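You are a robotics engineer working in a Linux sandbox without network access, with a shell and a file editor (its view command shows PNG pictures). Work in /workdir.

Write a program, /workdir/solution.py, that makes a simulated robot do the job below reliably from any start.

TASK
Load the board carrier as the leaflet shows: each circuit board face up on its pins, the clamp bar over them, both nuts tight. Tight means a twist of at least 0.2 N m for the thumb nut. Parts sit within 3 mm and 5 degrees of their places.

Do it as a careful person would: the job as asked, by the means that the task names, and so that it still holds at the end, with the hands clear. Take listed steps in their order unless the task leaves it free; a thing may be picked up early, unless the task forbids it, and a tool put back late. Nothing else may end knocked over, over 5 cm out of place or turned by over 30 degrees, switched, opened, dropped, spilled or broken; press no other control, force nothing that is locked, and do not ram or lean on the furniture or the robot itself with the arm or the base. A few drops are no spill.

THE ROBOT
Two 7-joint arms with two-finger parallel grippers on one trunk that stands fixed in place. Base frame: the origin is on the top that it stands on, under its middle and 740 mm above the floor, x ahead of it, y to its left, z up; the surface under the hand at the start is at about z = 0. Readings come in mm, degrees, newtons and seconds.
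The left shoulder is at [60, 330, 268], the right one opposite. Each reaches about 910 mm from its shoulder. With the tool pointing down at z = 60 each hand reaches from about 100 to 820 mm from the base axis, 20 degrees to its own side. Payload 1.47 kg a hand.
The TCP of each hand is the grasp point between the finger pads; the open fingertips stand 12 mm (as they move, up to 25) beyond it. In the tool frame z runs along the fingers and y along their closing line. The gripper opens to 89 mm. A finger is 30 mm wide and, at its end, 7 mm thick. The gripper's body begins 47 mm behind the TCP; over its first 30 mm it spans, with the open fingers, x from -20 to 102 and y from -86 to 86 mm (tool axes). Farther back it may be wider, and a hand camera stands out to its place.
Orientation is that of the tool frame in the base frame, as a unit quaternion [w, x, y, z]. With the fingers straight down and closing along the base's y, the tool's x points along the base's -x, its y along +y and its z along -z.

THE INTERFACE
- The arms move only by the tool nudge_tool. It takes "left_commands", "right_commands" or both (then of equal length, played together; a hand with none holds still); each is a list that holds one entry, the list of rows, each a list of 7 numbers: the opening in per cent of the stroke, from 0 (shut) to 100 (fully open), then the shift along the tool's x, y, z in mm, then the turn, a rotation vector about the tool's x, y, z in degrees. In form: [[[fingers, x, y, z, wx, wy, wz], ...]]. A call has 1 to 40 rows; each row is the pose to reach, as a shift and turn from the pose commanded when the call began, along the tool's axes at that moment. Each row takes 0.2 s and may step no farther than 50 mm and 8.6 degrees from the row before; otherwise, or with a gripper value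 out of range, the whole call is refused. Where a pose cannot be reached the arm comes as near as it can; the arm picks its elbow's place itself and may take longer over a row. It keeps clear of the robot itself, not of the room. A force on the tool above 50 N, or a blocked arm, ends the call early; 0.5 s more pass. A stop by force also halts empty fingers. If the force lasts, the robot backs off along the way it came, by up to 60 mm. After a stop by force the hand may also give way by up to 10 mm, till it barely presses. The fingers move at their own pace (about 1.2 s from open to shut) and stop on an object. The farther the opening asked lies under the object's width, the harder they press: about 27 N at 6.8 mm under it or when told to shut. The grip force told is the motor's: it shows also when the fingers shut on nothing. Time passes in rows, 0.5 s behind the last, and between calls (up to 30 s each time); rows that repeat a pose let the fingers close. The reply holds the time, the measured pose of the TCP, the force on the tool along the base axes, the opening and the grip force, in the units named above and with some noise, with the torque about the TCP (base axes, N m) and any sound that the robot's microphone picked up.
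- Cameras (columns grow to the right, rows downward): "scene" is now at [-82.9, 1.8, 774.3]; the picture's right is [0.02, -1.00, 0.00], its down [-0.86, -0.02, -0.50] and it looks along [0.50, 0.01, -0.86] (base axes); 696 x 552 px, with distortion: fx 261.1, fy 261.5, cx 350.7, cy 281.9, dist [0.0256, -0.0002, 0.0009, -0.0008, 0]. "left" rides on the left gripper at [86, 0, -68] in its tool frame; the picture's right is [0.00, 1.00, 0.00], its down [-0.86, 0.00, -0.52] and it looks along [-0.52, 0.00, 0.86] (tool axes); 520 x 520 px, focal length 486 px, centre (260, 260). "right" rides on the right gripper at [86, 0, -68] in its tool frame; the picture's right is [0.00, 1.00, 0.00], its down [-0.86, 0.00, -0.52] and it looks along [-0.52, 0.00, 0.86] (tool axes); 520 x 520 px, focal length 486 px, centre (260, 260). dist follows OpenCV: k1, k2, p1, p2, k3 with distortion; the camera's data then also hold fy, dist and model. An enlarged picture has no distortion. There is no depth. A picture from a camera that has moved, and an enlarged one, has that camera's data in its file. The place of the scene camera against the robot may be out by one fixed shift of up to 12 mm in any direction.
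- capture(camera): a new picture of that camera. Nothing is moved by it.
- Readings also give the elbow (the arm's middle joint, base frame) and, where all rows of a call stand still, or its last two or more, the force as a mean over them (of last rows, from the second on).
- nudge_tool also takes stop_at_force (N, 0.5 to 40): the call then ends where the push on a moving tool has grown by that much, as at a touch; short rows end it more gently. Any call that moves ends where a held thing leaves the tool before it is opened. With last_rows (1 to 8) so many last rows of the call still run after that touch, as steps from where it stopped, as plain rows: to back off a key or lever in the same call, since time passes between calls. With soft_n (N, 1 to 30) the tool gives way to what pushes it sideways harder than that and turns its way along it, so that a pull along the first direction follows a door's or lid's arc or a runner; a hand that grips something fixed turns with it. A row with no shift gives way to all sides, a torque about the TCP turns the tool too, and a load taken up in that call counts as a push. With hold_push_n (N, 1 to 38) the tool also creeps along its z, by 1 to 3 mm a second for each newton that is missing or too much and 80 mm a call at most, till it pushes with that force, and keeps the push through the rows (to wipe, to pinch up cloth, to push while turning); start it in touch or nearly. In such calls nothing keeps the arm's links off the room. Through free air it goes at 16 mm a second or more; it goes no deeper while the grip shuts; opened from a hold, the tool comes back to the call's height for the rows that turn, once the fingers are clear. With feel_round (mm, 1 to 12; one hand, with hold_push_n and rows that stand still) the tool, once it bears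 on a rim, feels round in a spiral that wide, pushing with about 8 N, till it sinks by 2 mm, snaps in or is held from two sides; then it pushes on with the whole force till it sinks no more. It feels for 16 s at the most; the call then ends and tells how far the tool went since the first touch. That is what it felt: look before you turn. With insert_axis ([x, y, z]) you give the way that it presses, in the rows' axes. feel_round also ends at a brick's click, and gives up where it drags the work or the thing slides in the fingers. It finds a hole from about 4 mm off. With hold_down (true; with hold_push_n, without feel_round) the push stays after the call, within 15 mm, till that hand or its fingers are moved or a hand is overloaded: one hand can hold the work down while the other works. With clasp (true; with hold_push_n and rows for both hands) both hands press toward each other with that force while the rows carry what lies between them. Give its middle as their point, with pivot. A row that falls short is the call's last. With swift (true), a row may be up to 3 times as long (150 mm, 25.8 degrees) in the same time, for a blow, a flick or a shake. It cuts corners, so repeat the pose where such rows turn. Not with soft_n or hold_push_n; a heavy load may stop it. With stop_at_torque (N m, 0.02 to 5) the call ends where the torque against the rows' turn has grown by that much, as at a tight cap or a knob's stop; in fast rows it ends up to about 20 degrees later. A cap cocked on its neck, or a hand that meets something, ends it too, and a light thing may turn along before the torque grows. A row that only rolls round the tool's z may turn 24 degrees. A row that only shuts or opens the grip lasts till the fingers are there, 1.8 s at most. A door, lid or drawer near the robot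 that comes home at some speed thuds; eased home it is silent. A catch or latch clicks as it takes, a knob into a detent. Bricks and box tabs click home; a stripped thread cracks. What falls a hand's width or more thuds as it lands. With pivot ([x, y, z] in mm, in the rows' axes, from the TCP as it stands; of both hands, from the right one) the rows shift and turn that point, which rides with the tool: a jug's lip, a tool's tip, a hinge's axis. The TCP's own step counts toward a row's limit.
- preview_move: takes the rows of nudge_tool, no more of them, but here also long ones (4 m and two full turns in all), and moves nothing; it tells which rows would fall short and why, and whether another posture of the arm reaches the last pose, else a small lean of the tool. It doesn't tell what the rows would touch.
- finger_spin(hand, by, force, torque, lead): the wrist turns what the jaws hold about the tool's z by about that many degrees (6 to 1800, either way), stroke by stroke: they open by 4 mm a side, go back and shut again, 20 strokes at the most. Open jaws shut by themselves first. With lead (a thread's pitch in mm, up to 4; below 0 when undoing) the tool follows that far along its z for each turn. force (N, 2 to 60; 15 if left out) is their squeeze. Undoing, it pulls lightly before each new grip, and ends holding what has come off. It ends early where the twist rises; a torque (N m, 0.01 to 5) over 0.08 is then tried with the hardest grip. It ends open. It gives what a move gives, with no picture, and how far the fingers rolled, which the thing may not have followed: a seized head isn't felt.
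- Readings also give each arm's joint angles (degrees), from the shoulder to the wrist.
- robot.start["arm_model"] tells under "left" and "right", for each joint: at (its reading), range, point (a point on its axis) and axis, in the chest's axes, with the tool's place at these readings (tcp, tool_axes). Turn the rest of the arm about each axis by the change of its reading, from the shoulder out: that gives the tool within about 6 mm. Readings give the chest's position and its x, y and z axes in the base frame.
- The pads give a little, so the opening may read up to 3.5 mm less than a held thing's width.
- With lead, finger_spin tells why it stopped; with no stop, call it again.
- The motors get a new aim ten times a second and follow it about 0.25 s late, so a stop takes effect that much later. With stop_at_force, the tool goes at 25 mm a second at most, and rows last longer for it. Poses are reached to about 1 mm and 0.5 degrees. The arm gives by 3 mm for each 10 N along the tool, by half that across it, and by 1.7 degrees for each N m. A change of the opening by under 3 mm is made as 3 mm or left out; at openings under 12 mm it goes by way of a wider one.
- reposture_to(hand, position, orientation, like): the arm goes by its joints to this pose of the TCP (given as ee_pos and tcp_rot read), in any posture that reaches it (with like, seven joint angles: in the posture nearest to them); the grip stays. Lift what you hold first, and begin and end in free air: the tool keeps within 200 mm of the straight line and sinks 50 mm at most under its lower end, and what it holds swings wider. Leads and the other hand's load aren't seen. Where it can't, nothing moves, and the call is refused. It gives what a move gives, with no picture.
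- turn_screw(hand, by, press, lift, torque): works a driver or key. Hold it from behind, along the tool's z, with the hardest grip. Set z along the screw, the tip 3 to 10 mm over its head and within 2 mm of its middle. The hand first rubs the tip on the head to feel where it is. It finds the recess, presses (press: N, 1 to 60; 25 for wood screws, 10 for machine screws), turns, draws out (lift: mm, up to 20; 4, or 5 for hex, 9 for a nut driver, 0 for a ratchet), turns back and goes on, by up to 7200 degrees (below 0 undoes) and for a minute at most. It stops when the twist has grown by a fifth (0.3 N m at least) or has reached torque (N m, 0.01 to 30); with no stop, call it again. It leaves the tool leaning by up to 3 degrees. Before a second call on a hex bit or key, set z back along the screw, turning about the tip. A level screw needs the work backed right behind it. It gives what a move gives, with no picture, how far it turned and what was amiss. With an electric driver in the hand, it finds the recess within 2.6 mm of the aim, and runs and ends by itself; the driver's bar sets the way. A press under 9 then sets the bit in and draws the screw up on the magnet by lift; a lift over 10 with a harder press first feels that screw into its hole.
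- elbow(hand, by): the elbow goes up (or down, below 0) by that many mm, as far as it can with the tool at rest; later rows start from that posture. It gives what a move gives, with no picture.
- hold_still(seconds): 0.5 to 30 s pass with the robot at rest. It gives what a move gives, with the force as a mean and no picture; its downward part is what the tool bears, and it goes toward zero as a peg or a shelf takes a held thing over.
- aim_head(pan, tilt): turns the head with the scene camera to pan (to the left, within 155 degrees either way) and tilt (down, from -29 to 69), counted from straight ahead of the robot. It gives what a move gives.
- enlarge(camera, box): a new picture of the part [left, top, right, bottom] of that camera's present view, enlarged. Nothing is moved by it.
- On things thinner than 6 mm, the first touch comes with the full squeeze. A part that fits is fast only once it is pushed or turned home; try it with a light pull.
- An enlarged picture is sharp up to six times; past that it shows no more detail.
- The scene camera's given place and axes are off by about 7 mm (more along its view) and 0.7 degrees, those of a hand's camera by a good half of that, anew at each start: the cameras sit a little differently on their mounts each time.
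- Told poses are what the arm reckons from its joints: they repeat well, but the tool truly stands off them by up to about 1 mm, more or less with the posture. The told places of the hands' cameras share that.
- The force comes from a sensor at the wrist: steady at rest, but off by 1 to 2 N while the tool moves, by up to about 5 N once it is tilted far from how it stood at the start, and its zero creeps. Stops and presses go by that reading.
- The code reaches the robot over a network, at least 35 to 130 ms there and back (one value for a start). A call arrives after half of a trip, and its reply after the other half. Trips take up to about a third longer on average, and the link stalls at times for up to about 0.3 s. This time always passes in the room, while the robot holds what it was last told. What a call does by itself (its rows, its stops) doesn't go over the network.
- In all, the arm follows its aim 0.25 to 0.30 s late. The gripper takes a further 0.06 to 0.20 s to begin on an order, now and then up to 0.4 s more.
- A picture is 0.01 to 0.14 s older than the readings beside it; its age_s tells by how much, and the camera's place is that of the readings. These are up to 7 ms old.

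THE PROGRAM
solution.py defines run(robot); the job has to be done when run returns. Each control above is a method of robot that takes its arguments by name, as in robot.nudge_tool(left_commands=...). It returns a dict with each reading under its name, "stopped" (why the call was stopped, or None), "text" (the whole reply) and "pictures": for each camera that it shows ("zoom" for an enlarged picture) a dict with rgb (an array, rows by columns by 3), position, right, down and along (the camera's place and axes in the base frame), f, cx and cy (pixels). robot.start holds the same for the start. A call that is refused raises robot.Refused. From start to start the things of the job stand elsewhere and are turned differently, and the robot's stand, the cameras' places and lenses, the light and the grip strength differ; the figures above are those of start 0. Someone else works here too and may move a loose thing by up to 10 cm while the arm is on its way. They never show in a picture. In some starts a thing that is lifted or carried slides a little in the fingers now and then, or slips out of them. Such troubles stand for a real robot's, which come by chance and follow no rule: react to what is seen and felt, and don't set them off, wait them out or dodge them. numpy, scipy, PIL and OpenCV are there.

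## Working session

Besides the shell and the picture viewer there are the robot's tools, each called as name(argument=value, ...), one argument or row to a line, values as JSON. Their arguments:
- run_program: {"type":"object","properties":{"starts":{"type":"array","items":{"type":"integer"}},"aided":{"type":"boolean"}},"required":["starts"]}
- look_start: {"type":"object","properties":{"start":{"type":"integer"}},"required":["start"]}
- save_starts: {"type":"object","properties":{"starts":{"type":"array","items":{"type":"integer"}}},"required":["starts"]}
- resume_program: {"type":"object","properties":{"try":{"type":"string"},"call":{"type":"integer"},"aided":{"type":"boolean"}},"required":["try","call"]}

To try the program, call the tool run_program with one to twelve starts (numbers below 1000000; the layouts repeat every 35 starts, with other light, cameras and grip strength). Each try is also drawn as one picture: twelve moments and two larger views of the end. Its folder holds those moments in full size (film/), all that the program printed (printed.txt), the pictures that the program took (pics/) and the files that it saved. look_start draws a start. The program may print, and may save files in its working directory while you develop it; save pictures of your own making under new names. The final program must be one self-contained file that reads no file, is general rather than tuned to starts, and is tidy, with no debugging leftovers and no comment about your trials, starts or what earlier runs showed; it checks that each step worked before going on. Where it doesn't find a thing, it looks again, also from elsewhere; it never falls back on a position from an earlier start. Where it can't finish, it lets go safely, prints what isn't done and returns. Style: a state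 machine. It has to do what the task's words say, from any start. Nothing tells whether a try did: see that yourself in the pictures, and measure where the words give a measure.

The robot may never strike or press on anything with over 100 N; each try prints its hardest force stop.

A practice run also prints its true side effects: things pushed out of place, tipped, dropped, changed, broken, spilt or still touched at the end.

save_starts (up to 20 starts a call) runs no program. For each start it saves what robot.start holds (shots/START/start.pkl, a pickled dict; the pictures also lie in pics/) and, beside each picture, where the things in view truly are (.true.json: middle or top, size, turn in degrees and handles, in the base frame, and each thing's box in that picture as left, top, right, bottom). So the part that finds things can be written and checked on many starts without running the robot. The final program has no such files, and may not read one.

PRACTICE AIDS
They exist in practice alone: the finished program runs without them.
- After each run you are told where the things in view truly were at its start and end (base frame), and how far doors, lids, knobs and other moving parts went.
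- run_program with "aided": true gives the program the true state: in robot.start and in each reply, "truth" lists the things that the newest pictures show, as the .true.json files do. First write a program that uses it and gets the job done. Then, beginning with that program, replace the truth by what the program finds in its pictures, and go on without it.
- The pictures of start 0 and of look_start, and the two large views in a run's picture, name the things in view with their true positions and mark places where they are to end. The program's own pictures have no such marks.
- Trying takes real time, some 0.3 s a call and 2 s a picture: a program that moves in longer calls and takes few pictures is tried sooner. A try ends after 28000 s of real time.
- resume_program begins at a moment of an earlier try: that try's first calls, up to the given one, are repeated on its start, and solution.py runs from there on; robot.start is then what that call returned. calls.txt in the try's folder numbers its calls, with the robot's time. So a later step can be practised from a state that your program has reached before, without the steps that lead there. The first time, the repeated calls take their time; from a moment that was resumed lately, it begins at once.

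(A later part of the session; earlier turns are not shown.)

```bash
cd /workdir; cat dev/p1.py
```

```text
"""Load the board carrier: eight circuit boards on their pins, the clamp bar, two thumb nuts.

Things are found by matching edge models to the pictures. The scene camera gives the overview;
the hand cameras, calibrated on the carrier, guide each grasp and each fit. Arm postures are
planned against a sphere model of the robot, the leaflet and the cabinet beside the bench.
Lengths are in mm, angles in degrees, and poses are 4 x 4 matrices.
"""
from copy import copy
from dataclasses import dataclass, replace
from enum import Enum, auto
from itertools import islice, product, starmap
from operator import itemgetter

import cv2
import numpy as np
from scipy.ndimage import map_coordinates, maximum_filter
from scipy.optimize import linear_sum_assignment
from scipy.spatial.transform import Rotation


# ---------------------------------------------------------------- poses

def turn(vector):
    """The rotation matrix of a rotation vector."""
    return cv2.Rodrigues(np.radians(np.asarray(vector, float)))[0]


def pose_at(x=0.0, y=0.0, z=0.0, yaw=0.0):
    pose = np.eye(4)
    pose[:3, :3], pose[:3, 3] = turn([0, 0, yaw]), (x, y, z)
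    return pose


def turned(vector):
    pose = np.eye(4)
    pose[:3, :3] = turn(vector)
    return pose


def inverse(pose):
    return np.linalg.inv(pose)


def carry(pose, points):
    return np.asarray(points, float) @ pose[:3, :3].T + pose[:3, 3]


def as_step(pose):
    """Shift and rotation vector of a pose."""
    return np.r_[pose[:3, 3], Rotation.from_matrix(pose[:3, :3]).as_rotvec(degrees=True)]


def stepped(pose, step):
    """The pose shifted, and turned about its own origin, along the base axes."""
    moved = pose.copy()
    moved[:3, 3] += step[:3]
    moved[:3, :3] = turn(step[3:]) @ pose[:3, :3]
    return moved


def raised(pose, by):
    return pose_at(z=by) @ pose


def yaw_of(pose):
    return float(np.degrees(np.arctan2(pose[1, 0], pose[0, 0])))


def tilt_of(pose):
    return float(np.degrees(np.arccos(np.clip(abs(pose[2, 2]), 0, 1))))


def level(pose, z):
    return pose_at(pose[0, 3], pose[1, 3], z, yaw_of(pose))


def apart(a, b):
    """The distance between two poses, seen from above."""
    return float(np.linalg.norm(a[:2, 3] - b[:2, 3]))


def wrap(angle):
    return (angle + 180.0) % 360.0 - 180.0


FINGERS_DOWN = turned([0, 180, 0])


# ---------------------------------------------------------------- the things of the job

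PLATE_TOP, PAD_TOP, PIN_TOP, STUD_TOP, STUD_OFFSET = 11.0, 21.0, 29.5, 41.0, 146.0
REST_PLATE, REST_TOP, REST_CELL = 4.0, 15.0, (85, 95)
PAD_INSET, REST_INSET = (8, 2), (12, 16)    # by how much a pad and a block of a rest are smaller than their board
BOARD_THICK, BAR_THICK = 1.6, 12.0
NUT_TALL, HEAD_TALL, HEAD_RADIUS, COLLAR_RADIUS, NUT_BORE = 18.0, 12.0, 13.6, 9.5, 3.3
NUT_LEAN = 58.0     # of a nut that rests on the rims of its collar and its head
CARRIER_SIZE = (320, 184)
BENCH_WIDE, BENCH_NEAR, BENCH_FAR = 1150.0, 60.0, 750.0
LEAFLET_WIDE, LEAFLET_LONG, LEAFLET_DEEP, LEAFLET_TALL, LEAFLET_RISE = 420.0, 305.0, 195.0, 267.0, 60.0
BOARD_SIZES = {'narrow': (34, 72), 'large': (50, 72), 'small': (34, 50), 'square': (50, 50)}

# The leaflet's steps 2 and 3: kind of board, middle of its pad on the carrier, and the side of its
# rest (1 on the left, -1 on the right).
PADS = [('narrow', -109, 43, 1), ('large', -39, 43, -1), ('small', 31, 32, 1), ('square', 101, 32, 1),
        ('square', -101, -32, -1), ('narrow', -31, -43, -1), ('large', 39, -43, 1), ('small', 109, -32, -1)]

# An edge sample is a row: place, outward direction, +1 if the outside is brighter, height of the
# side wall under it, colour channel, widest search that can't mistake it, least contrast.
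GREEN, REDNESS, RED = range(3)
PLACE, OUTWARD, SIGN, WALL, CHANNEL, LIMIT, CONTRAST = slice(0, 3), slice(3, 5), 5, 6, 7, 8, 9


def edges(points, outward, z, sign, channel, wall=0.0, limit=99.0, contrast=8.0):
    rows = np.zeros((len(points), 10))
    rows[:, :2], rows[:, 2], rows[:, OUTWARD] = points, z, outward
    rows[:, SIGN:] = sign, wall, channel, limit, contrast
    return rows


def rectangle(middle, size, spacing, least=3, **look):
    rows = []
    for outward in np.array([(1, 0), (-1, 0), (0, 1), (0, -1)]):
        along = np.abs(outward[::-1])
        length = float(along @ size)
        steps = np.linspace(-1, 1, max(least, int(length / spacing))) * (length / 2 - 2.5)
        points = np.add(middle, outward * size / 2) + steps[:, None] * along
        rows.append(edges(points, outward, **look))
    return np.vstack(rows)


def circle(middle, radius, count, **look):
    angles = np.arange(count) * 2 * np.pi / count
    outward = np.c_[np.cos(angles), np.sin(angles)]
    return edges(middle + radius * outward, outward, **look)


def placed(rows, pose):
    rows = rows.copy()
    rows[:, PLACE] = carry(pose, rows[:, PLACE])
    rows[:, OUTWARD] = rows[:, OUTWARD] @ pose[:2, :2].T
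    return rows


def board_holes(wide, long):
    return (9.4 - wide / 2, long / 2 - 8.75), (wide / 2 - 8.95, 19.05 - long / 2)


def board_outline(wide, long):
    return rectangle((0, 0.15), (wide, long - 0.3), 3.5, z=0, sign=-1, channel=REDNESS, wall=2.0)


def board_edges(wide, long):
    """Outline, the rings round the two holes and the row of contacts."""
    gold, (big, small) = dict(z=0, sign=-1, channel=GREEN), board_holes(wide, long)
    count = int((wide - 8) / 3.2)
    pitch = (wide - 8.15) / count
    row = np.c_[(np.arange(count) - (count - 1) / 2) * pitch + 0.2, np.full(count, -long / 2)]
    return np.vstack([
        board_outline(wide, long), circle(big, 4.45, 16, **gold), circle(small, 3.5, 14, **gold),
        edges(row + (0, 9.95), (0, 1), **gold),
        edges(row + (0, 2.05), (0, -1), limit=1.3, **gold),
        edges(row + (0.3 * pitch, 6), (1, 0), limit=0.9, **gold),
        edges(row + (-0.3 * pitch, 6), (-1, 0), limit=0.9, **gold)])


def bar_edges(wall):
    return np.vstack([rectangle((0, 0), (320, 27.75), 5, least=16, z=0, sign=-1, channel=GREEN, wall=wall)]
                     + [circle((x, 0), 3.75, 16, z=0, sign=1, channel=GREEN) for x in (-STUD_OFFSET, STUD_OFFSET)])


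@dataclass
class Shape:
    """A thing's edge model. Its frame lies in the middle of its top."""
    edges: np.ndarray
    size: tuple = (0, 0, 0)
    period: float = 360.0       # it looks the same after this turn; 0 if round
    grain: float = 1.5          # mm a pixel at which it is searched for
    doubts: tuple = (0,)        # turns by which a search may be out
    rolls: tuple = (0,)         # about its x, by which it may lie askew

    def outline(self, camera):
        """The edges that show from this place in the shape's frame."""
        return self.edges

    def corners(self, margin=0.0):
        x, y, z = self.size
        return np.array([(i * (x / 2 + margin), j * (y / 2 + margin), -k * z)
                         for i in (-1, 1) for j in (-1, 1) for k in (0, 1)])

    def underside(self, margin=0):
        across = [np.linspace(-1, 1, (side + 2 * margin) // 5) * (side / 2 + margin) for side in self.size[:2]]
        return np.array(list(product(*across, [-self.size[2]])))


class LyingNut(Shape):
    """A nut that has tipped over by an angle. What shows is its dark head, less what the bright collar hides."""

    def __init__(self, angle):
        self.body = pose_at(z=-HEAD_RADIUS) @ turned([0, -angle, 0]) @ pose_at(z=HEAD_TALL / 2)     # the nut's frame
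        super().__init__(self.outline(np.array([0, 0, 1e4])), (12, 26, 2 * HEAD_RADIUS),
                         grain=2.0, doubts=tuple(range(0, 360, 30)))

    def outline(self, camera):
        def ring(radius, z):
            """A ring round the nut's axis, as the camera sees it on the level of the head's middle."""
            rays = carry(self.body, circle((0, 0), radius, 24, z=z, sign=1, channel=RED)[:, PLACE]) - camera
            return camera[:2] - rays[:, :2] * (HEAD_RADIUS + camera[2]) / rays[:, 2:]

        def paint(radius, ends, value):
            points = np.vstack([ring(radius, end) for end in ends])
            cv2.fillConvexPoly(mask, cv2.convexHull(np.round(4 * points + 128).astype(np.int32)), value)

        def unit(vectors):
            return vectors / (np.linalg.norm(vectors, axis=1, keepdims=True) + 1e-9)

        mask, facing = np.zeros((256, 256), np.uint8), unit(carry(inverse(self.body), [camera]))[0, 2]
        paint(HEAD_RADIUS, (0, -HEAD_TALL), 1)
        if facing < 0:
            paint(COLLAR_RADIUS, (-HEAD_TALL, -NUT_TALL), 0)
        cells = np.vstack(cv2.findContours(mask, cv2.RETR_LIST, cv2.CHAIN_APPROX_NONE)[0])[::6, 0]
        slopes = np.stack(np.gradient(cv2.GaussianBlur(np.float32(mask), (0, 0), 3))[::-1], -1)
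        rows = [edges((cells - 128) / 4, -unit(slopes[cells[:, 1], cells[:, 0]]), -HEAD_RADIUS, 1, RED)]
        if 0.6 < facing < 0.93:     # seen straight through, the hole is bright
            hole = ring(NUT_BORE, 0)
            rows.append(edges(hole, unit(hole - hole.mean(axis=0)), -HEAD_RADIUS, 1, RED, limit=1.3, contrast=3))
        return np.vstack(rows)


SHAPES = {}
for kind, size in BOARD_SIZES.items():
    SHAPES[kind] = Shape(board_edges(*size), (*size, BOARD_THICK), doubts=(0, 180))
    SHAPES[f'{kind} overturned'] = Shape(board_outline(*size), (*size, BOARD_THICK), period=180)
SHAPES['bar'] = Shape(bar_edges(0), (320, 28, BAR_THICK), period=180, grain=2.5)
SHAPES['bar askew'] = replace(SHAPES['bar'], edges=np.vstack([bar_edges(0), bar_edges(BAR_THICK)]), rolls=(-18, 18))
SHAPES['bar on its edge'] = replace(SHAPES['bar'], edges=bar_edges(BAR_THICK), rolls=(-45, 45))
SHAPES['bar on its side'] = Shape(rectangle((0, 0), (320, BAR_THICK), 5, least=8, z=0, sign=-1, channel=GREEN),
                                  (320, 12, 28), period=180, grain=2.5)
SHAPES['nut'] = Shape(np.vstack([
    circle((0, 0), HEAD_RADIUS, 40, z=0, sign=1, channel=RED, wall=12),
    circle((0, 0), NUT_BORE, 20, z=0, sign=1, channel=RED, limit=1.3, contrast=3)]),
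    (26, 26, NUT_TALL), period=0, grain=2.0)
SHAPES['nut overturned'] = replace(SHAPES['nut'], edges=np.vstack([
    circle((0, 0), HEAD_RADIUS, 24, z=HEAD_TALL - NUT_TALL, sign=1, channel=RED, wall=HEAD_TALL),
    circle((0, 0), COLLAR_RADIUS, 30, z=0, sign=-1, channel=RED),
    circle((0, 0), NUT_BORE, 16, z=0, sign=1, channel=RED)]))
SHAPES['nut on its side'], SHAPES['nut leaning'] = LyingNut(90), LyingNut(NUT_LEAN)
LEAFLET = Shape(rectangle((0, LEAFLET_LONG / 2), (LEAFLET_WIDE, LEAFLET_LONG), 8,
                          z=0, sign=-1, channel=GREEN), (LEAFLET_WIDE, LEAFLET_LONG, 0))
BAR_SEAT = pose_at(z=PAD_TOP + BOARD_THICK + BAR_THICK - PLATE_TOP)


def pad_seat(index):
    """Where a board belongs, in the carrier's frame (the middle of the plate's top)."""
    _, x, y, _ = PADS[index]
    return pose_at(x, y + np.sign(y), PAD_TOP + BOARD_THICK - PLATE_TOP, 0 if y > 0 else 180)


def nut_seat(side):
    return pose_at(side * STUD_OFFSET, 0, NUT_TALL) @ BAR_SEAT


def carrier_shape(loaded=()):
    """The carrier as it looks with boards on these pads. Once it is full, the bar may hide its middle."""
    full = len(loaded) == len(PADS)
    rows = [rectangle((0, 0), (318.8, 182.8), 3 if full else 10, z=-1.1, sign=-1, channel=GREEN)]
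    for index, (kind, x, y, _) in enumerate(PADS):
        if index in loaded:
            rows.append(placed(SHAPES[kind].edges[::3], pad_seat(index)))
        else:
            rows.append(rectangle((x, y), np.subtract(BOARD_SIZES[kind], PAD_INSET), 3.5, z=PAD_TOP - PLATE_TOP,
                                  sign=1, channel=GREEN, wall=PAD_TOP - PLATE_TOP))
    rows = np.vstack(rows)
    return Shape(rows[np.abs(rows[:, 1]) > 22] if full else rows, (*CARRIER_SIZE, PLATE_TOP),
                 grain=3.0, doubts=(0, 180))


class Ground:
    """The bench and the things on it, as boxes: the pose of each one's top, and its size."""

    def __init__(self, boxes):
        self.frames = inverse(np.array([pose for pose, _ in boxes]))
        self.halves = np.array([size for _, size in boxes])[:, None] / 2 + 1

    def depths(self, points):
        """How deep each point lies in the ground; below 0 if it is over it."""
        local = points @ self.frames[:, :3, :3].transpose(0, 2, 1) + self.frames[:, None, :3, 3]
        inside = np.all(np.abs(local[..., :2]) < self.halves, axis=-1)
        return -np.where(inside, local[..., 2], points[:, 2]).min(axis=0)
```

```bash
cd /workdir; cat dev/p2.py
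```

```text
# ---------------------------------------------------------------- seeing

# How far a fit may take a thing from where it is expected: shift and turn along its level axes.
LEVEL = (20, 20, 0.02, 0.01, 0.01, 20)
RESTING = (20, 20, 0.7, 0.1, 0.1, 20)
SCENE = (20, 20, 10, 0.7, 0.7, 20)
ANYHOW = (20, 20, 8, 12, 12, 20)
MOUNT = (4, 4, 4, 0.4, 0.4, 0.4)                # how far off a hand's camera may sit
WOBBLE = (0.15, 0.15, 0.15, 0.03, 0.03, 0.03)   # and how much its told pose may be out besides
BLEED = np.array([0.35, -0.35, 0.35])   # pixels by which light spreads over an edge, by channel


class View:
    """A picture, its camera's pose, and the parts of it that are hidden."""

    def __init__(self, picture, correction=np.eye(4)):
        told = np.eye(4)
        axes = np.c_[picture['right'], picture['down'], picture['along']]
        told[:3, :3], told[:3, 3] = Rotation.from_matrix(axes).as_matrix(), picture['position']
        self.told, self.camera = told, told @ correction
        self.focal = np.array([picture['f'], picture.get('fy', picture['f'])])
        self.centre = np.array([picture['cx'], picture['cy']]) - 0.5
        self.lens = picture.get('dist')
        rgb = cv2.GaussianBlur(np.asarray(picture['rgb'], np.float32), (0, 0), 0.7)
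        self.channels = [rgb[..., 1].copy(), rgb[..., 0] - 1.6 * rgb[..., 1], rgb[..., 0].copy()]
        self.clear = np.zeros(rgb.shape[:2], np.uint8)
        self.clear[3:-3, 3:-3] = 1

    def project(self, points):
        local = (points - self.camera[:3, 3]) @ self.camera[:3, :3]
        flat = local[..., :2] / np.maximum(local[..., 2:], 1.0)
        if self.lens is not None:
            k1, k2, p1, p2, k3 = self.lens
            x, y = np.moveaxis(np.clip(flat, -2.5, 2.5), -1, 0)
            r2 = x * x + y * y
            gain = 1 + k1 * r2 + k2 * r2 ** 2 + k3 * r2 ** 3
            flat = np.stack([x * gain + 2 * p1 * x * y + p2 * (r2 + 2 * x * x),
                             y * gain + p1 * (r2 + 2 * y * y) + 2 * p2 * x * y], -1)
        return flat * self.focal + self.centre

    def hide(self, corners):
        """Ignore from now on what lies behind the convex body with these corners."""
        points = np.linspace(corners[:, None], corners[None], 30).reshape(-1, 3)
        ahead = points[carry(inverse(self.camera), points)[:, 2] > 10]
        if len(ahead):
            cv2.fillConvexPoly(self.clear, cv2.convexHull(np.int32(self.project(ahead))), 0)

    def without(self, bodies):
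        """A copy of the view in which these bodies are hidden too."""
        view = copy(self)
        view.clear = self.clear.copy()
        for corners in bodies:
            view.hide(corners)
        return view

    def shows(self, points):
        pixels = np.round(self.project(points)).astype(int)
        columns = np.clip(pixels[..., 0], 0, self.clear.shape[1] - 1)
        return self.clear[np.clip(pixels[..., 1], 0, self.clear.shape[0] - 1), columns] > 0

    def from_above(self, channel, points):
        """The channel's values at a grid of points, and which of them are in view."""
        pixels = self.project(points).astype(np.float32)
        rows, columns = pixels.shape[0] // 2, pixels.shape[1] // 2
        stride = np.linalg.norm(pixels[rows, columns] - pixels[rows, columns - 1])
        image = cv2.GaussianBlur(self.channels[channel], (0, 0), float(np.clip(stride / 2.5, 0.3, 6)))
        return (cv2.remap(image, pixels, None, cv2.INTER_LINEAR, borderMode=cv2.BORDER_REPLICATE),
                cv2.remap(self.clear, pixels, None, cv2.INTER_NEAREST))

    def trace(self, shape, pose):
        """The shape's edge samples as they show from here: their rows, places and outward directions."""
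        rows = shape.outline(carry(inverse(pose), self.camera[:3, 3]))
        points = carry(pose, rows[:, PLACE])
        outward = rows[:, OUTWARD] @ pose[:3, :2].T
        facing = np.einsum('ij,ij->i', self.camera[:3, 3] - points, outward) > 0
        return rows, points - np.outer(facing * rows[:, WALL], pose[:3, 2]), outward

    def contrast(self, shape, pose):
        """The share of a dark shape's outline along which it is clearly darker than what is beside it."""
        rows, points, outward = self.trace(shape, pose)
        use = self.shows(points) & (rows[:, LIMIT] > 5)
        inner, outer = (map_coordinates(self.channels[RED], self.project(points + step * outward)[use].T[::-1],
                                        order=1, mode='nearest') for step in (-2, 2))
        return np.sum(inner < 0.77 * outer) / max(len(inner), 1)

    def match(self, shape, pose, reach):
        """Look for each edge sample within `reach` mm of where the pose puts it.

        Gives, for the samples in view: their places, the pixels that they move across their edge
        for each mm, how many pixels away the edge is, and whether one was there at all.
        """
        rows, points, outward = self.trace(shape, pose)
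        pixels = self.project(points)
        slopes = np.stack([self.project(points + 0.1 * axis) - pixels for axis in np.eye(3)], -1) * 10
        along = np.einsum('ijk,ik->ij', slopes, np.cross(pose[:3, 2], outward))
        along /= np.linalg.norm(along, axis=1, keepdims=True) + 1e-9
        across = along[:, ::-1] * (1, -1)
        rate = np.einsum('ij,ijk->ik', across, slopes)
        scale = np.einsum('ij,ij->i', rate, outward)
        way = (np.sign(scale) * rows[:, SIGN])[:, None]
        across, rate, scale = across * way, rate * way, np.abs(scale)
        use = self.shows(points) & (rows[:, LIMIT] >= reach) & (rows[:, LIMIT] * scale > 1.6)
        rows, points, pixels, along, across, rate, scale = (
            a[use] for a in (rows, points, pixels, along, across, rate, scale))

        radius = np.clip(reach * scale, 1.5, 45)
        steps = np.arange(-2 * np.ceil(radius.max(initial=2)) - 2, 2 * np.ceil(radius.max(initial=2)) + 3) / 2
        profile = np.zeros((len(rows), len(steps)))
        for channel, image in enumerate(self.channels):
            mine = rows[:, CHANNEL] == channel
            for aside in (-1, 0, 1) if mine.any() else ():
                at = (pixels[mine] + aside * along[mine])[:, None] + steps[:, None] * across[mine, None]
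                profile[mine] += map_coordinates(image, [at[..., 1], at[..., 0]], order=1, mode='nearest') / 3
        rise, steps = profile[:, 2:] - profile[:, :-2], steps[1:-1]
        before, here, after = rise[:, :-2], rise[:, 1:-1], rise[:, 2:]
        distance = np.abs(steps[1:-1]) / radius[:, None]
        peaks = (here >= before) & (here > after) & (distance <= 1) & (here > rows[:, [CONTRAST]] / 2)
        best = np.arange(len(rows)), np.argmax(peaks * here * (1 - 0.5 * distance ** 2), axis=1)
        bend = np.minimum(before[best] - 2 * here[best] + after[best], -1e-6)
        offset = steps[1:-1][best[1]] + np.clip(0.25 * (before[best] - after[best]) / bend, -0.5, 0.5)
        return points, rate, offset + BLEED[rows[:, CHANNEL].astype(int)], peaks[best]


def motion_rates(points, rate, pivot):
    """How the edges move in the picture with a shift and a turn about the pivot."""
    return np.c_[rate, np.radians(np.cross(points - pivot, rate))]


def robust_step(rates, offsets, spread, so_far):
    """The step that best explains the offsets, unmoved by strays and held back by `spread`."""
    step, prior = np.zeros(rates.shape[1]), 1 / np.square(spread)
    for _ in range(5):
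        misses = offsets - rates @ step
        width = max(0.5, 1.5 * np.median(np.abs(misses)))
        weights = 1 / (width ** 2 + misses ** 2)
        step = np.linalg.solve((rates.T * weights) @ rates + np.diag(prior),
                               (rates.T * weights) @ offsets - prior * so_far)
    return step


def reaches(first):
    return [first] + [r for r in (9, 6, 4, 2.5, 1.8, 1.25, 0.85, 0.7) if r < first]


@dataclass
class Sighting:
    pose: np.ndarray
    score: float    # the share of the edges in view that lie where they should
    seen: float     # the share of all edges that are in view


def judge(shape, pose, views):
    good = count = 0
    for view in views:
        _, _, offsets, found = view.match(shape, pose, 0.7)
        good, count = good + np.sum(found & (np.abs(offsets) < 1.5)), count + len(found)
    score, points = good / max(count, 1), carry(pose, shape.edges[:, PLACE])
    if isinstance(shape, LyingNut):     # its edges alone look like those of any shadow
        score = (score + np.mean([view.contrast(shape, pose) for view in views])) / 2
    return Sighting(pose, score, float(np.any([view.shows(points) for view in views], axis=0).mean()))


def fit(shape, pose, views, spread, reach=4.0):
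    """Move a pose until the shape's edges lie on those in the views."""
    total, heading = np.zeros(6), np.kron(np.eye(2), turn([0, 0, yaw_of(pose)]))
    for distance in reaches(reach):
        rates, offsets = [], []
        for view in views:
            points, rate, offset, found = view.match(shape, pose, distance)
            rates.append(motion_rates(points[found], rate[found], pose[:3, 3]))
            offsets.append(offset[found])
        if sum(map(len, offsets)) < 10:
            return Sighting(pose, 0.0, 0.0)
        step = robust_step(np.vstack(rates) @ heading, np.concatenate(offsets), spread, total)
        pose, total = stepped(pose, heading @ step), total + step
    return judge(shape, pose, views)


def calibrate(shape, z, views, poses):
    """Fit the pose of a level thing at a known height, and the mounting error of the camera that took the views.

    `poses` are where each view by itself puts the thing. Gives the sighting and the correction, which
    multiplies the camera's told pose from the right.
    """
    pose, spread = level(poses[0], z), np.r_[LEVEL, MOUNT, np.tile(WOBBLE, len(views))]
    total = np.r_[np.zeros(12), np.ravel([as_step(inverse(view.told) @ pose @ inverse(seen) @ view.camera)
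                                          for view, seen in zip(views, poses)])]
    for distance in reaches(6.0):
        rates, offsets = [], []
        for index, (view, wobble) in enumerate(zip(views, total[12:].reshape(-1, 6))):
            view.camera = view.told @ stepped(np.eye(4), total[6:12] + wobble)
            points, rate, offset, found = view.match(shape, pose, distance)
            points, rate, axes = points[found], rate[found], view.camera[:3, :3]
            block = np.zeros((len(points), len(spread)))
            block[:, :6] = motion_rates(points, rate, pose[:3, 3])
            block[:, 6:12] = -motion_rates((points - view.camera[:3, 3]) @ axes, rate @ axes, 0)
            block[:, 12 + 6 * index:18 + 6 * index] = block[:, 6:12]
            rates.append(block)
            offsets.append(offset[found])
        if sum(map(len, offsets)) < 30:
            return Sighting(pose, 0.0, 0.0), np.eye(4)
        step = robust_step(np.vstack(rates), np.concatenate(offsets), spread, total)
        pose, total = stepped(pose, step[:6]), total + step
    return judge(shape, pose, views), stepped(np.eye(4), total[6:12])


def grid(region, z, grain):
    """Points over the region (x from, x to, y from, y to); columns run along x, rows along y."""
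    x, y = np.meshgrid(np.arange(region[0], region[1], grain), np.arange(region[2], region[3], grain))
    return np.stack([x, y, np.full(x.shape, z)], -1)


def around(pose, radius):
    x, y = pose[:2, 3]
    return x - radius, x + radius, y - radius, y + radius


def edge_directions(views, channel, points):
    """The direction of the edges at a grid of points, with a length up to 1 for strong ones."""
    total, count = np.zeros(points.shape[:2] + (2,), np.float32), 0
    for view in views:
        image, clear = view.from_above(channel, points)
        clear = cv2.erode(clear, np.ones((3, 3)))[..., None]
        slope = np.stack(np.gradient(cv2.GaussianBlur(image, (0, 0), 0.8))[::-1], -1)
        total += clear * slope / (np.linalg.norm(slope, axis=-1, keepdims=True) + 7)
        count = count + clear
    return cv2.GaussianBlur(total / np.maximum(count, 1), (0, 0), 0.8)


def guesses(shape, views, region, z, count, yaws=None):
    """The level poses in the region at which the shape's edges match the views best."""
    rows, grain = shape.edges[shape.edges[:, LIMIT] > 5], shape.grain
    half = int(np.linalg.norm(rows[:, :2], axis=1).max() / grain) + 2
    height = z + np.mean(rows[:, 2] - rows[:, WALL] / 2)
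    points = grid(np.add(region, np.array([-1, 1, -1, 1]) * half * grain), height, grain)
    channels = sorted(set(rows[:, CHANNEL].astype(int)))
    field = np.concatenate([edge_directions(views, channel, points) for channel in channels], -1)
    if yaws is None:
        yaws = np.arange(0, max(shape.period, 1), min(6.0, 190 / half))
    scores = []
    for yaw in yaws:
        spun = placed(rows, pose_at(yaw=yaw))
        cells = np.round(spun[:, :2] / grain).astype(int) + half
        template = np.zeros((2 * half + 1, 2 * half + 1, field.shape[2]), np.float32)
        for axis in (0, 1):
            layer = 2 * np.searchsorted(channels, rows[:, CHANNEL]) + axis
            np.add.at(template, (cells[:, 1], cells[:, 0], layer), spun[:, 3 + axis] * rows[:, SIGN])
        scores.append(cv2.matchTemplate(field, template, cv2.TM_CCORR) / len(rows))
    best, which = np.max(scores, axis=0), np.argmax(scores, axis=0)
    peaks = np.argwhere((best == maximum_filter(best, 11)) & (best > 0.08))
    peaks = sorted(map(tuple, peaks), key=lambda cell: -best[cell])[:count]
    return [pose_at(*points[row + half, column + half, :2], z, yaws[which[row, column]])
            for row, column in peaks]


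def search(shape, views, region, z, spread=LEVEL, count=3, yaws=None):
    """Sightings of a shape in a region, the best first."""
    found = [fit(shape, start @ pose_at(yaw=yaw) @ turned([roll, 0, 0]), views, spread, 6.0)
             for start, yaw, roll in product(guesses(shape, views, region, z, count, yaws), shape.doubts, shape.rolls)]
    distinct = []
    for sighting in sorted(found, key=lambda s: -s.score * min(1.0, s.seen + 0.3)):
        if all(apart(sighting.pose, other.pose) > 24 for other in distinct):
            distinct.append(sighting)
    return distinct


def red_patches(shape, view):
    """The poses, at any tilt, in which a board would cover one of the red patches of a hand's view."""
    red = np.uint8(view.channels[GREEN] < 0.3 * view.channels[RED] - 20) & view.clear
    patches, _ = cv2.findContours(cv2.morphologyEx(red, cv2.MORPH_CLOSE, np.ones((5, 5))),
                                  cv2.RETR_EXTERNAL, cv2.CHAIN_APPROX_SIMPLE)
    for patch in sorted(patches, key=cv2.contourArea)[-3:]:
        hull = cv2.convexHull(patch)
        if cv2.contourArea(patch) > 400 and len(hull) > 3:
            rays = (cv2.approxPolyN(np.float32(hull), 4).reshape(4, 2) - view.centre) / view.focal
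            for first in range(4):
                _, turns, shifts, _ = cv2.solvePnPGeneric(shape.corners()[[0, 2, 6, 4]], np.roll(rays, first, axis=0),
                                                          np.eye(3), None, flags=cv2.SOLVEPNP_IPPE)
                for vector, shift in zip(turns, shifts):
                    pose = view.camera @ stepped(np.eye(4), np.r_[shift[:, 0], np.degrees(vector[:, 0])])
                    if pose[2, 2] > 0.3 and -30 < pose[2, 3] < 80:
                        yield pose


def find_leaflet(view, region):
    """The leaflet's pose, from the middle of its lower edge; None if it isn't seen."""
    foot = Shape(LEAFLET.edges[LEAFLET.edges[:, 1] < 45], grain=3.0)
    starts = guesses(foot, [view], region, 0.0, 8, np.arange(-135, -44, 1.5))
    found = [fit(LEAFLET, start @ turned([LEAFLET_RISE, 0, 0]), [view],
                 np.array([30, 30, 2, 1, 1, 10]), 20.0) for start in starts]
    best = max(found, key=lambda s: s.score, default=None)
    return best.pose if best and best.score > 0.55 else None


def find_bench_edge(view):
    """The y of the bench's left edge, where the cabinet stands; None if it isn't seen."""
    points = grid((400, 720, 420, 860), 0.0, 2.0)
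    image, _ = view.from_above(GREEN, points)
    fall = -np.median(np.gradient(np.log(cv2.GaussianBlur(image, (0, 0), 1.5) + 10), axis=0), axis=1)
    clear = np.flatnonzero(fall > max(0.025, 0.6 * fall.max()))
    return float(points[clear[0], 0, 1]) if len(clear) else None
```

```bash
cd /workdir; cat dev/p3.py
```

```text
# ---------------------------------------------------------------- the arms and the room

PARKED = np.array([70.0, 0.0, -60.0, 75.0, 0.0, 105.0, 0.0])
STROKE = 89.0
LEAST_ROOM = 6.0
ROLL_LIMIT = 155.0


class Setback(Exception):
    """A step didn't work."""


def tip_reach(opening):
    """How far the fingertips stand beyond the TCP."""
    return float(np.interp(opening, [0, 27, 34, 41, 50, 58, 67, 89],
                           [24.2, 25.0, 24.6, 24.1, 22.7, 21.3, 19.4, 12.3]))


def spins(axis, angles):
    return Rotation.from_rotvec(np.outer(angles, axis), degrees=True).as_matrix()


def times(matrices, vectors):
    return np.einsum('...ij,...j->...i', matrices, vectors)


class Chain:
    """The kinematics of an arm, for many postures at once."""

    def __init__(self, model, chest):
        self.range = np.array(model['range'], float)
        self.points = np.array(model['point'], float) + chest
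        self.axes = np.array([axis / np.linalg.norm(axis) for axis in np.array(model['axis'], float)])
        self.tool = np.eye(4)
        self.tool[:3, :3], self.tool[:3, 3] = np.transpose(model['tool_axes']), model['tcp'] + chest
        self.tool, self.points, self.axes = (a[0] for a in self.forward(-np.array([model['at']])))
        self.signs = np.sign(self.axes[np.arange(7), [2, 1, 2, 1, 2, 1, 2]])

    def forward(self, postures):
        """The tool's poses, and a point on each joint's axis and that axis."""
        frames, points, axes = np.tile(np.eye(4), (len(postures), 1, 1)), [], []
        for axis, point, angles in zip(self.axes, self.points, postures.T):
            points.append(frames[:, :3, :3] @ point + frames[:, :3, 3])
            axes.append(frames[:, :3, :3] @ axis)
            link = np.tile(np.eye(4), (len(postures), 1, 1))
            link[:, :3, :3] = spins(axis, angles)
            link[:, :3, 3] = point - link[:, :3, :3] @ point
            frames = frames @ link
        return frames @ self.tool, np.stack(points, 1), np.stack(axes, 1)

    def postures(self, pose):
        """The postures that reach a pose, by stepping through the last joint's range."""
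        y_axis, z_axis = np.eye(3)[1:]
        shoulder, elbow, wrist, flange = self.points[[0, 3, 4, 6]]
        upper, fore = shoulder - elbow, wrist - elbow
        last = np.arange(-156.0, 157.0, 2.0)
        hand = pose @ inverse(self.tool)
        link = hand[:3, :3] @ spins(self.axes[6], -last)
        span = times(link.transpose(0, 2, 1), shoulder - carry(hand, flange)) - (wrist - flange)
        cosine = (upper @ upper + fore @ fore - np.sum(span ** 2, 1)) / (
            2 * np.linalg.norm(upper) * np.linalg.norm(fore))
        bend = np.degrees(np.arctan2(upper[0], upper[2]) - np.arctan2(fore[0], fore[2])
                          - np.arccos(np.clip(cosine, -1, 1))) % 360
        folded = spins(y_axis, -bend) @ upper - fore
        sine = -span[:, 1] / (folded[:, 0] + 1e-9)
        roll = np.degrees(np.arcsin(np.clip(sine, -1, 1)))
        rolled = times(spins(z_axis, -roll), folded)
        pitch = wrap(np.degrees(np.arctan2(rolled[:, 0], rolled[:, 2]) - np.arctan2(span[:, 0], span[:, 2])))
        arm = link @ (spins(y_axis, bend) @ spins(z_axis, roll) @ spins(y_axis, pitch)).transpose(0, 2, 1)
        found = np.vstack([np.c_[
            np.degrees(np.arctan2(side * arm[:, 1, 2], side * arm[:, 0, 2])),
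            side * np.degrees(np.arccos(np.clip(arm[:, 2, 2], -1, 1))),
            np.degrees(np.arctan2(side * arm[:, 2, 1], -side * arm[:, 2, 0])),
            bend, roll, pitch, last * self.signs[6]] * self.signs for side in (1, -1)])
        inside = np.all((found > self.range[:, 0] + 8) & (found < self.range[:, 1] - 8), axis=1)
        return found[inside & np.tile((np.abs(cosine) < 0.97) & (np.abs(sine) < 0.9), 2)]


def gaps(balls, others):
    """For each set of balls (x, y, z, radius), its least distance from the others."""
    offsets = balls[..., :, None, :3] - others[..., None, :, :3]
    distances = np.sqrt(np.einsum('...i,...i->...', offsets, offsets))
    return (distances - balls[..., :, None, 3] - others[..., None, :, 3]).min(axis=(-1, -2))


class Room:
    """What the arms must keep off: the cabinet, the back wall, the leaflet and the head's post."""
    POST = np.array([(0, 0, 20, 54), (0, 0, 60, 45), (-40, 0, 100, 30), (-80, 0, 105, 35), (-110, 0, 774, 100)]
                    + [(x, y, 97, 12) for x in (10, 28, 45, 62) for y in (-15, 15)]
                    + [(22 - z / 4, 0, z, 26) for z in range(125, 700, 40)], float)

    def __init__(self):
        self.cabinet, self.leaflet, self.carrier, self.pan = 480.0, None, None, 3.0

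    def post(self, pan):
        """Balls round the post, which turns with the head."""
        return np.c_[carry(pose_at(yaw=pan), self.POST[:, :3]), self.POST[:, 3]]

    def clearance(self, balls):
        places, radii = balls[..., :3], balls[..., 3]
        distance = np.minimum(self.cabinet - places[..., 1], BENCH_FAR - places[..., 0])
        if self.leaflet is not None:
            face = carry(inverse(self.leaflet), places)
            behind = carry(inverse(level(self.leaflet, 0)), places)[..., 1] - LEAFLET_DEEP
            off = np.maximum.reduce([face[..., 2], behind, places[..., 2] - LEAFLET_TALL])
            beside = np.abs(face[..., 0]) - LEAFLET_WIDE / 2
            distance = np.minimum(distance, np.hypot(np.maximum(off, 0), np.maximum(beside, 0)))
        return np.minimum((distance - radii).min(axis=-1), gaps(balls, self.post(self.pan)))

    def headroom(self, balls):
        """How high each set of balls stays over the carrier and the lower things round it."""
        tops = STUD_TOP
        if self.carrier is not None:
            beside = np.abs(carry(inverse(self.carrier), balls[..., :3])[..., :2]) - np.divide(CARRIER_SIZE, 2)
            tops = np.where(beside.max(axis=-1) < balls[..., 3], STUD_TOP, NUT_TALL)
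        return (balls[..., 2] - balls[..., 3] - tops).min(axis=-1)


@dataclass
class Plan:
    cost: float
    posture: np.ndarray


class Rig:
    """The robot, with its newest readings."""

    def __init__(self, robot):
        self.robot, self.readings, self.room = robot, robot.start, Room()
        self.arms = {side: Arm(self, side) for side in ('left', 'right')}

    def call(self, control, **arguments):
        try:
            reply = getattr(self.robot, control)(**arguments)
        except self.robot.Refused as refusal:
            raise Setback(f'{control} was refused: {refusal}') from refusal
        if 'left_ee_pos' in reply:
            self.readings = reply
        return reply

    def picture(self, camera, box=None):
        if box is None:
            return self.call('capture', camera=camera)['pictures'][camera]
        return self.call('enlarge', camera=camera, box=[int(b) for b in box])['pictures']['zoom']


class Arm:
    """One arm with its gripper and its camera."""

    def __init__(self, rig, side):
        self.rig, self.side, self.out = rig, side, 1 if side == 'left' else -1
        self.chain = Chain(rig.readings['arm_model'][side], np.array(rig.readings['chest position']))
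        self.fingers, self.aim = 100.0, self.pose   # as last commanded
        self.base = pose_at(*self.chain.points[0, :2])
        self.mount = np.eye(4)          # the camera's mounting error
        self.load = np.zeros((0, 4))    # balls round what is held, in the tool's frame

    def reading(self, name):
        return np.array(self.rig.readings[f'{self.side}_{name}'], float)

    @property
    def other(self):
        return self.rig.arms['right' if self.side == 'left' else 'left']

    @property
    def posture(self):
        return self.reading('joint angles')

    @property
    def opening(self):
        return float(self.reading('opening'))

    @property
    def pose(self):
        pose = np.eye(4)
        pose[:3, :3] = Rotation.from_quat(np.roll(self.reading('tcp_rot'), -1)).as_matrix()
        pose[:3, 3] = self.reading('ee_pos')
        return pose

    def body(self, postures, opening, load):
        """The tool's poses, and balls round the arm's trunk end, its middle, the hand and the fingers."""
        tools, points, axes = self.chain.forward(np.atleast_2d(postures))
        shoulder, top, elbow, wrist = (points[:, i] for i in (1, 2, 3, 4))
        plate, housing, cuff = (self.out * d * axes[:, i] for i, d in ((1, -75), (3, 78), (5, 68)))
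        upper, fore = top - shoulder, axes[:, 4] * -self.out

        def on_arm(*pairs):
            return np.stack([np.c_[place, np.full(len(place), radius)] for place, radius in pairs], 1)

        def on_tool(*groups):
            balls = np.vstack(groups)
            places = balls[:, :3] @ tools[:, :3, :3].transpose(0, 2, 1) + tools[:, None, :3, 3]
            return np.concatenate([places, np.broadcast_to(balls[:, 3:], (*places.shape[:2], 1))], -1)

        trunk = on_arm(*[(shoulder - (0, 0, down), 74) for down in (0, 60, 120, 180, 240)],
                       *[(shoulder + plate + t * upper, 58) for t in (0, 0.22, 0.44)],
                       *[(shoulder + t * upper, 50) for t in (0.55, 0.78)])
        middle = on_arm((top, 50), (elbow, 52), (elbow + housing, 62),
                        ((elbow + housing + wrist - 240 * fore) / 2, 55),
                        *[(wrist - back * fore, 46) for back in (0, 130, 190, 250)],
                        (wrist + cuff, 46), (wrist + 0.8 * cuff - 70 * fore, 40))
        finger, knuckle = opening / 2 + 6, 40 + 0.3 * opening
        hand = on_tool([(0, s * knuckle, -62, 20) for s in (-1, 1)], [(3, s * 25, -75, 32) for s in (-1, 1)],
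                       [(0, s * 16, -120, 38) for s in (-1, 1)], [(90, 0, -72, 26), (55, 0, -105, 16)],
                       [(0, 0, -168, 42), (0, -55, -162, 14), (0, 0, -210, 45), (0, 0, -250, 45)])
        fingers = on_tool([(x, s * finger, z, 12) for s in (-1, 1) for x in (-7, 7) for z in (12, -8)],
                          [(0, s * (finger + 3), -28, 19) for s in (-1, 1)], load)
        return tools, trunk, middle, hand, fingers

    def balls(self, posture):
        return np.vstack([group[0] for group in self.body(posture, self.opening, self.load)[1:]])

    def clearance(self, postures, opening, load, other_posture):
        """The least room that each posture leaves, and the tool's poses."""
        tools, trunk, middle, hand, fingers = self.body(postures, opening, load)
        high, end = np.concatenate([middle, hand], 1), np.concatenate([hand, fingers], 1)
        moving = np.concatenate([trunk[:, 5:], middle, end], 1)
        return np.minimum.reduce([
            self.rig.room.clearance(moving), gaps(end, trunk), gaps(moving, self.other.balls(other_posture)),
            2 * self.rig.room.headroom(high)]), tools

    def options(self, pose, opening, load):
        """The postures that reach a pose while the other arm is parked, and what each costs."""
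        postures = self.chain.postures(pose)
        if not len(postures):
            return postures, np.zeros(0)
        room, _ = self.clearance(postures, opening, load, PARKED)
        beyond = np.maximum(np.abs(postures[:, [0, 2, 3, 6]]) - (120, 100, 164, 125), 0) / (20, 20, 5, 20)
        cost = (postures[:, 4] / 30) ** 2 + (np.maximum(50 - room, 0) / 14) ** 2 + (beyond ** 2).sum(axis=1)
        return postures, np.where(room > LEAST_ROOM, cost, np.inf)

    def plan(self, poses, opening, load=np.zeros((0, 4)), near=None):
        """The best posture for the first pose from which the others are in easy reach, or None."""
        first, cost = self.options(poses[0], opening, load)
        weights = np.array([0.2, 1, 0.2, 1, 2, 1, 0.0])
        for pose in poses[1:]:
            postures, more = self.options(pose, opening, load)
            if not len(first) or not len(postures):
                return None
            changes = np.abs(first[:, None] - postures) @ weights
            cost = cost + more[changes.argmin(axis=1)] + (np.maximum(changes.min(axis=1) - 40, 0) / 10) ** 2
        if not np.isfinite(cost).any():
            return None
        change = np.abs(first - (self.posture if near is None else near))
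        best = np.argmin(cost / len(poses) + change[:, :3].sum(axis=1) / 150)
        return Plan(float(cost[best] / len(poses)), first[best])

    def way_cost(self, postures):
        """What a way through these postures costs; infinite if it isn't clear."""
        path = np.vstack([np.linspace(a, b, int(np.abs(b - a).max() / 4) + 3)
                          for a, b in zip(postures, postures[1:])])
        room, tools = self.clearance(path, self.opening, self.load, self.other.posture)
        heights = tools[:, 2, 3]
        if room.min() < min(LEAST_ROOM, room[0] - 1) or heights.min() < min(heights[0], heights[-1]) - 5:
            return np.inf
        rise = heights.max() - max(heights[0], heights[-1]) if len(self.load) else 0
        return len(postures) + (max(min(35, room[0], room[-1]) - room.min(), 0) / 8) ** 2 + rise / 20

    def stop_off(self, posture, pull, height):
        """A posture like this one, with the tool at a height and drawn toward the open middle."""
        pose = self.chain.forward(posture[None])[0][0]
        pose[:2, 3] += pull * ((350, 60 * self.out) - pose[:2, 3])
        pose[2, 3] = height
        postures, cost = self.options(pose, self.opening, self.load)
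        if not np.isfinite(cost).any():
            return posture
        return postures[np.argmin(cost + np.abs(postures - posture).sum(axis=1) / 25)]

    def route(self, goal):
        """The postures by which to get to the goal."""
        start = self.posture
        if self.way_cost([start, goal]) < 3:
            return [goal]
        ends = self.chain.forward(np.array([start, goal]))[0][:, 2, 3]
        ways = [[goal]]
        for shares in ([0.5], [0.3, 0.7], [0.05, 0.5, 0.95]):
            ways += [[self.stop_off(start + t * (goal - start), pull, np.interp(t, (0, 1), ends) + lift)
                      for t in shares] + [goal] for pull in (0, 0.3, 0.7) for lift in (5, 60, 180)]
            costs = [self.way_cost([start] + way) for way in ways]
            if min(costs) < len(shares) + 5:
                break
        if not np.isfinite(min(costs)):
            raise Setback(f'the {self.side} arm has no clear way')
        return ways[int(np.argmin(costs))]

    def reposture(self, posture):
        """Go by the joints to a posture. If that is refused, come down on it from above, or go in two legs."""
        pose = self.chain.forward(posture[None])[0][0]
        orientation = np.roll(Rotation.from_matrix(pose[:3, :3]).as_quat(), 1).tolist()
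        for lift in (0, 15, 35, 70):
            try:
                reply = self.rig.call('reposture_to', hand=self.side, orientation=orientation,
                                      position=raised(pose, lift)[:3, 3].tolist(), like=posture.tolist())
            except Setback as refusal:
                dbg('print', 'refused', self.posture, posture, lift, refusal)
                continue
            dbg('go', self, posture, pose, reply)
            self.aim = self.pose if reply['stopped'] else raised(pose, lift)
            if reply['stopped']:
                raise Setback(f'the {self.side} arm was stopped: {reply["stopped"]}')
            if lift:
                self.glide(pose)
            return
        if np.abs(posture - self.posture).max() < 30:
            raise Setback(f'the {self.side} arm finds no way')
        self.reposture((self.posture + posture) / 2)
        self.reposture(posture)

    def go(self, goal):
        for posture in self.route(goal):
            self.reposture(posture)

    def park(self):
        parked = self.chain.forward(PARKED[None])[0][0]
        if np.abs(self.pose - parked).max() > 20 or np.abs(self.posture - PARKED)[3:].max() > 10:
            self.go(PARKED)

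    def travel(self, plan):
        """Make way with the other arm and go to a planned posture."""
        self.other.park()
        self.go(plan.posture)
        reply = self.rig.call('hold_still', seconds=0.5)
        dbg('move', self, self.aim, reply)

    def nudge(self, steps, **options):
        rows = [[self.fingers, *map(float, step)] for step in steps]
        return self.rig.call('nudge_tool', **{f'{self.side}_commands': [rows]}, **options)

    def move(self, target, pace=20.0, **options):
        """Go straight to a pose nearby, `pace` mm a row. Gives why it stopped short, or None."""
        start = self.aim
        step = as_step(inverse(start) @ target)
        count = int(np.clip(np.ceil(max(np.linalg.norm(step[:3]) / pace, np.linalg.norm(step[3:]) / 6)), 1, 38))
        reply = self.nudge(np.outer([*np.arange(1, count + 1) / count, 1], step), **options)
        dbg('move', self, target, reply)
        self.aim = target
        if reply['stopped']:
            share = step[:3] @ (inverse(start) @ self.pose)[:3, 3] / max(step[:3] @ step[:3], 1e-6)
            self.aim = start @ stepped(np.eye(4), np.clip(share, 0, 1) * step)
        if np.linalg.norm(self.aim[:3, 3] - self.pose[:3, 3]) > 3:
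            self.aim = self.pose
        return reply['stopped']

    def glide(self, target, pace=20.0):
        """Go straight to a pose nearby through free air."""
        stopped = self.move(target, pace)
        if stopped or np.linalg.norm(self.pose[:3, 3] - target[:3, 3]) > 6:
            raise Setback(f'the {self.side} hand fell short: {stopped}')

    def rise(self, height):
        """Go straight up to a height."""
        if self.aim[2, 3] < height - 1:
            self.glide(raised(self.aim, height - self.aim[2, 3]))

    def free_roll(self, sense, opening, posture):
        """How far the hand can roll about its z from a posture: clockwise for 1, back for -1."""
        angles = np.arange(0.0, 2 * ROLL_LIMIT, 5)
        postures = posture - np.outer(angles, np.eye(7)[6]) * self.out * sense
        room, _ = self.clearance(postures, opening, self.load[:0], PARKED)
        free = (room > min(LEAST_ROOM, room[0] - 0.2)) & (-self.out * sense * postures[:, 6] <= ROLL_LIMIT)
        return float(angles[np.argmin(np.r_[free[1:], False])])

    def roll(self, angle, pitch=0.0, **options):
        """Roll about the tool's z, following a thread. Gives the angle gone, and why it stopped short."""
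        count, wrist = int(np.ceil(abs(angle) / 24)), self.posture[6]
        shares = [*np.arange(1, count + 1) / count, 1, 1]
        reply = self.nudge(np.outer(shares, [0, 0, pitch * angle / 360, 0, 0, angle]), **options)
        if reply['stopped']:
            roughly = self.out * (wrist - self.posture[6])
            angle = roughly + wrap(yaw_of(inverse(self.aim) @ self.pose) - roughly)
        self.aim = self.aim @ pose_at(z=pitch * angle / 360, yaw=angle)
        dbg('roll', self, angle, reply)
        return angle, reply['stopped']

    def set_opening(self, opening):
        self.fingers = float(np.clip(opening / STROKE * 100, 0, 100))
        reply = self.nudge(np.zeros((3, 6)))
        dbg('grip', self, opening, reply)

    def look(self):
        """A view of the hand's camera, without the fingers."""
        view = View(self.rig.picture(self.side), self.mount)
        inner, tip = self.opening / 2 - 0.5, tip_reach(self.opening) + 2
        for side in (-1, 1):
            view.hide(carry(self.pose, [(x, side * (inner + y), z) for x in (-17, 17) for y, z in (
                (0, tip), (10, tip), (17, tip - 14), (22, -20), (0, -20))]))
        dbg('view', self.side, view)
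        return view
```

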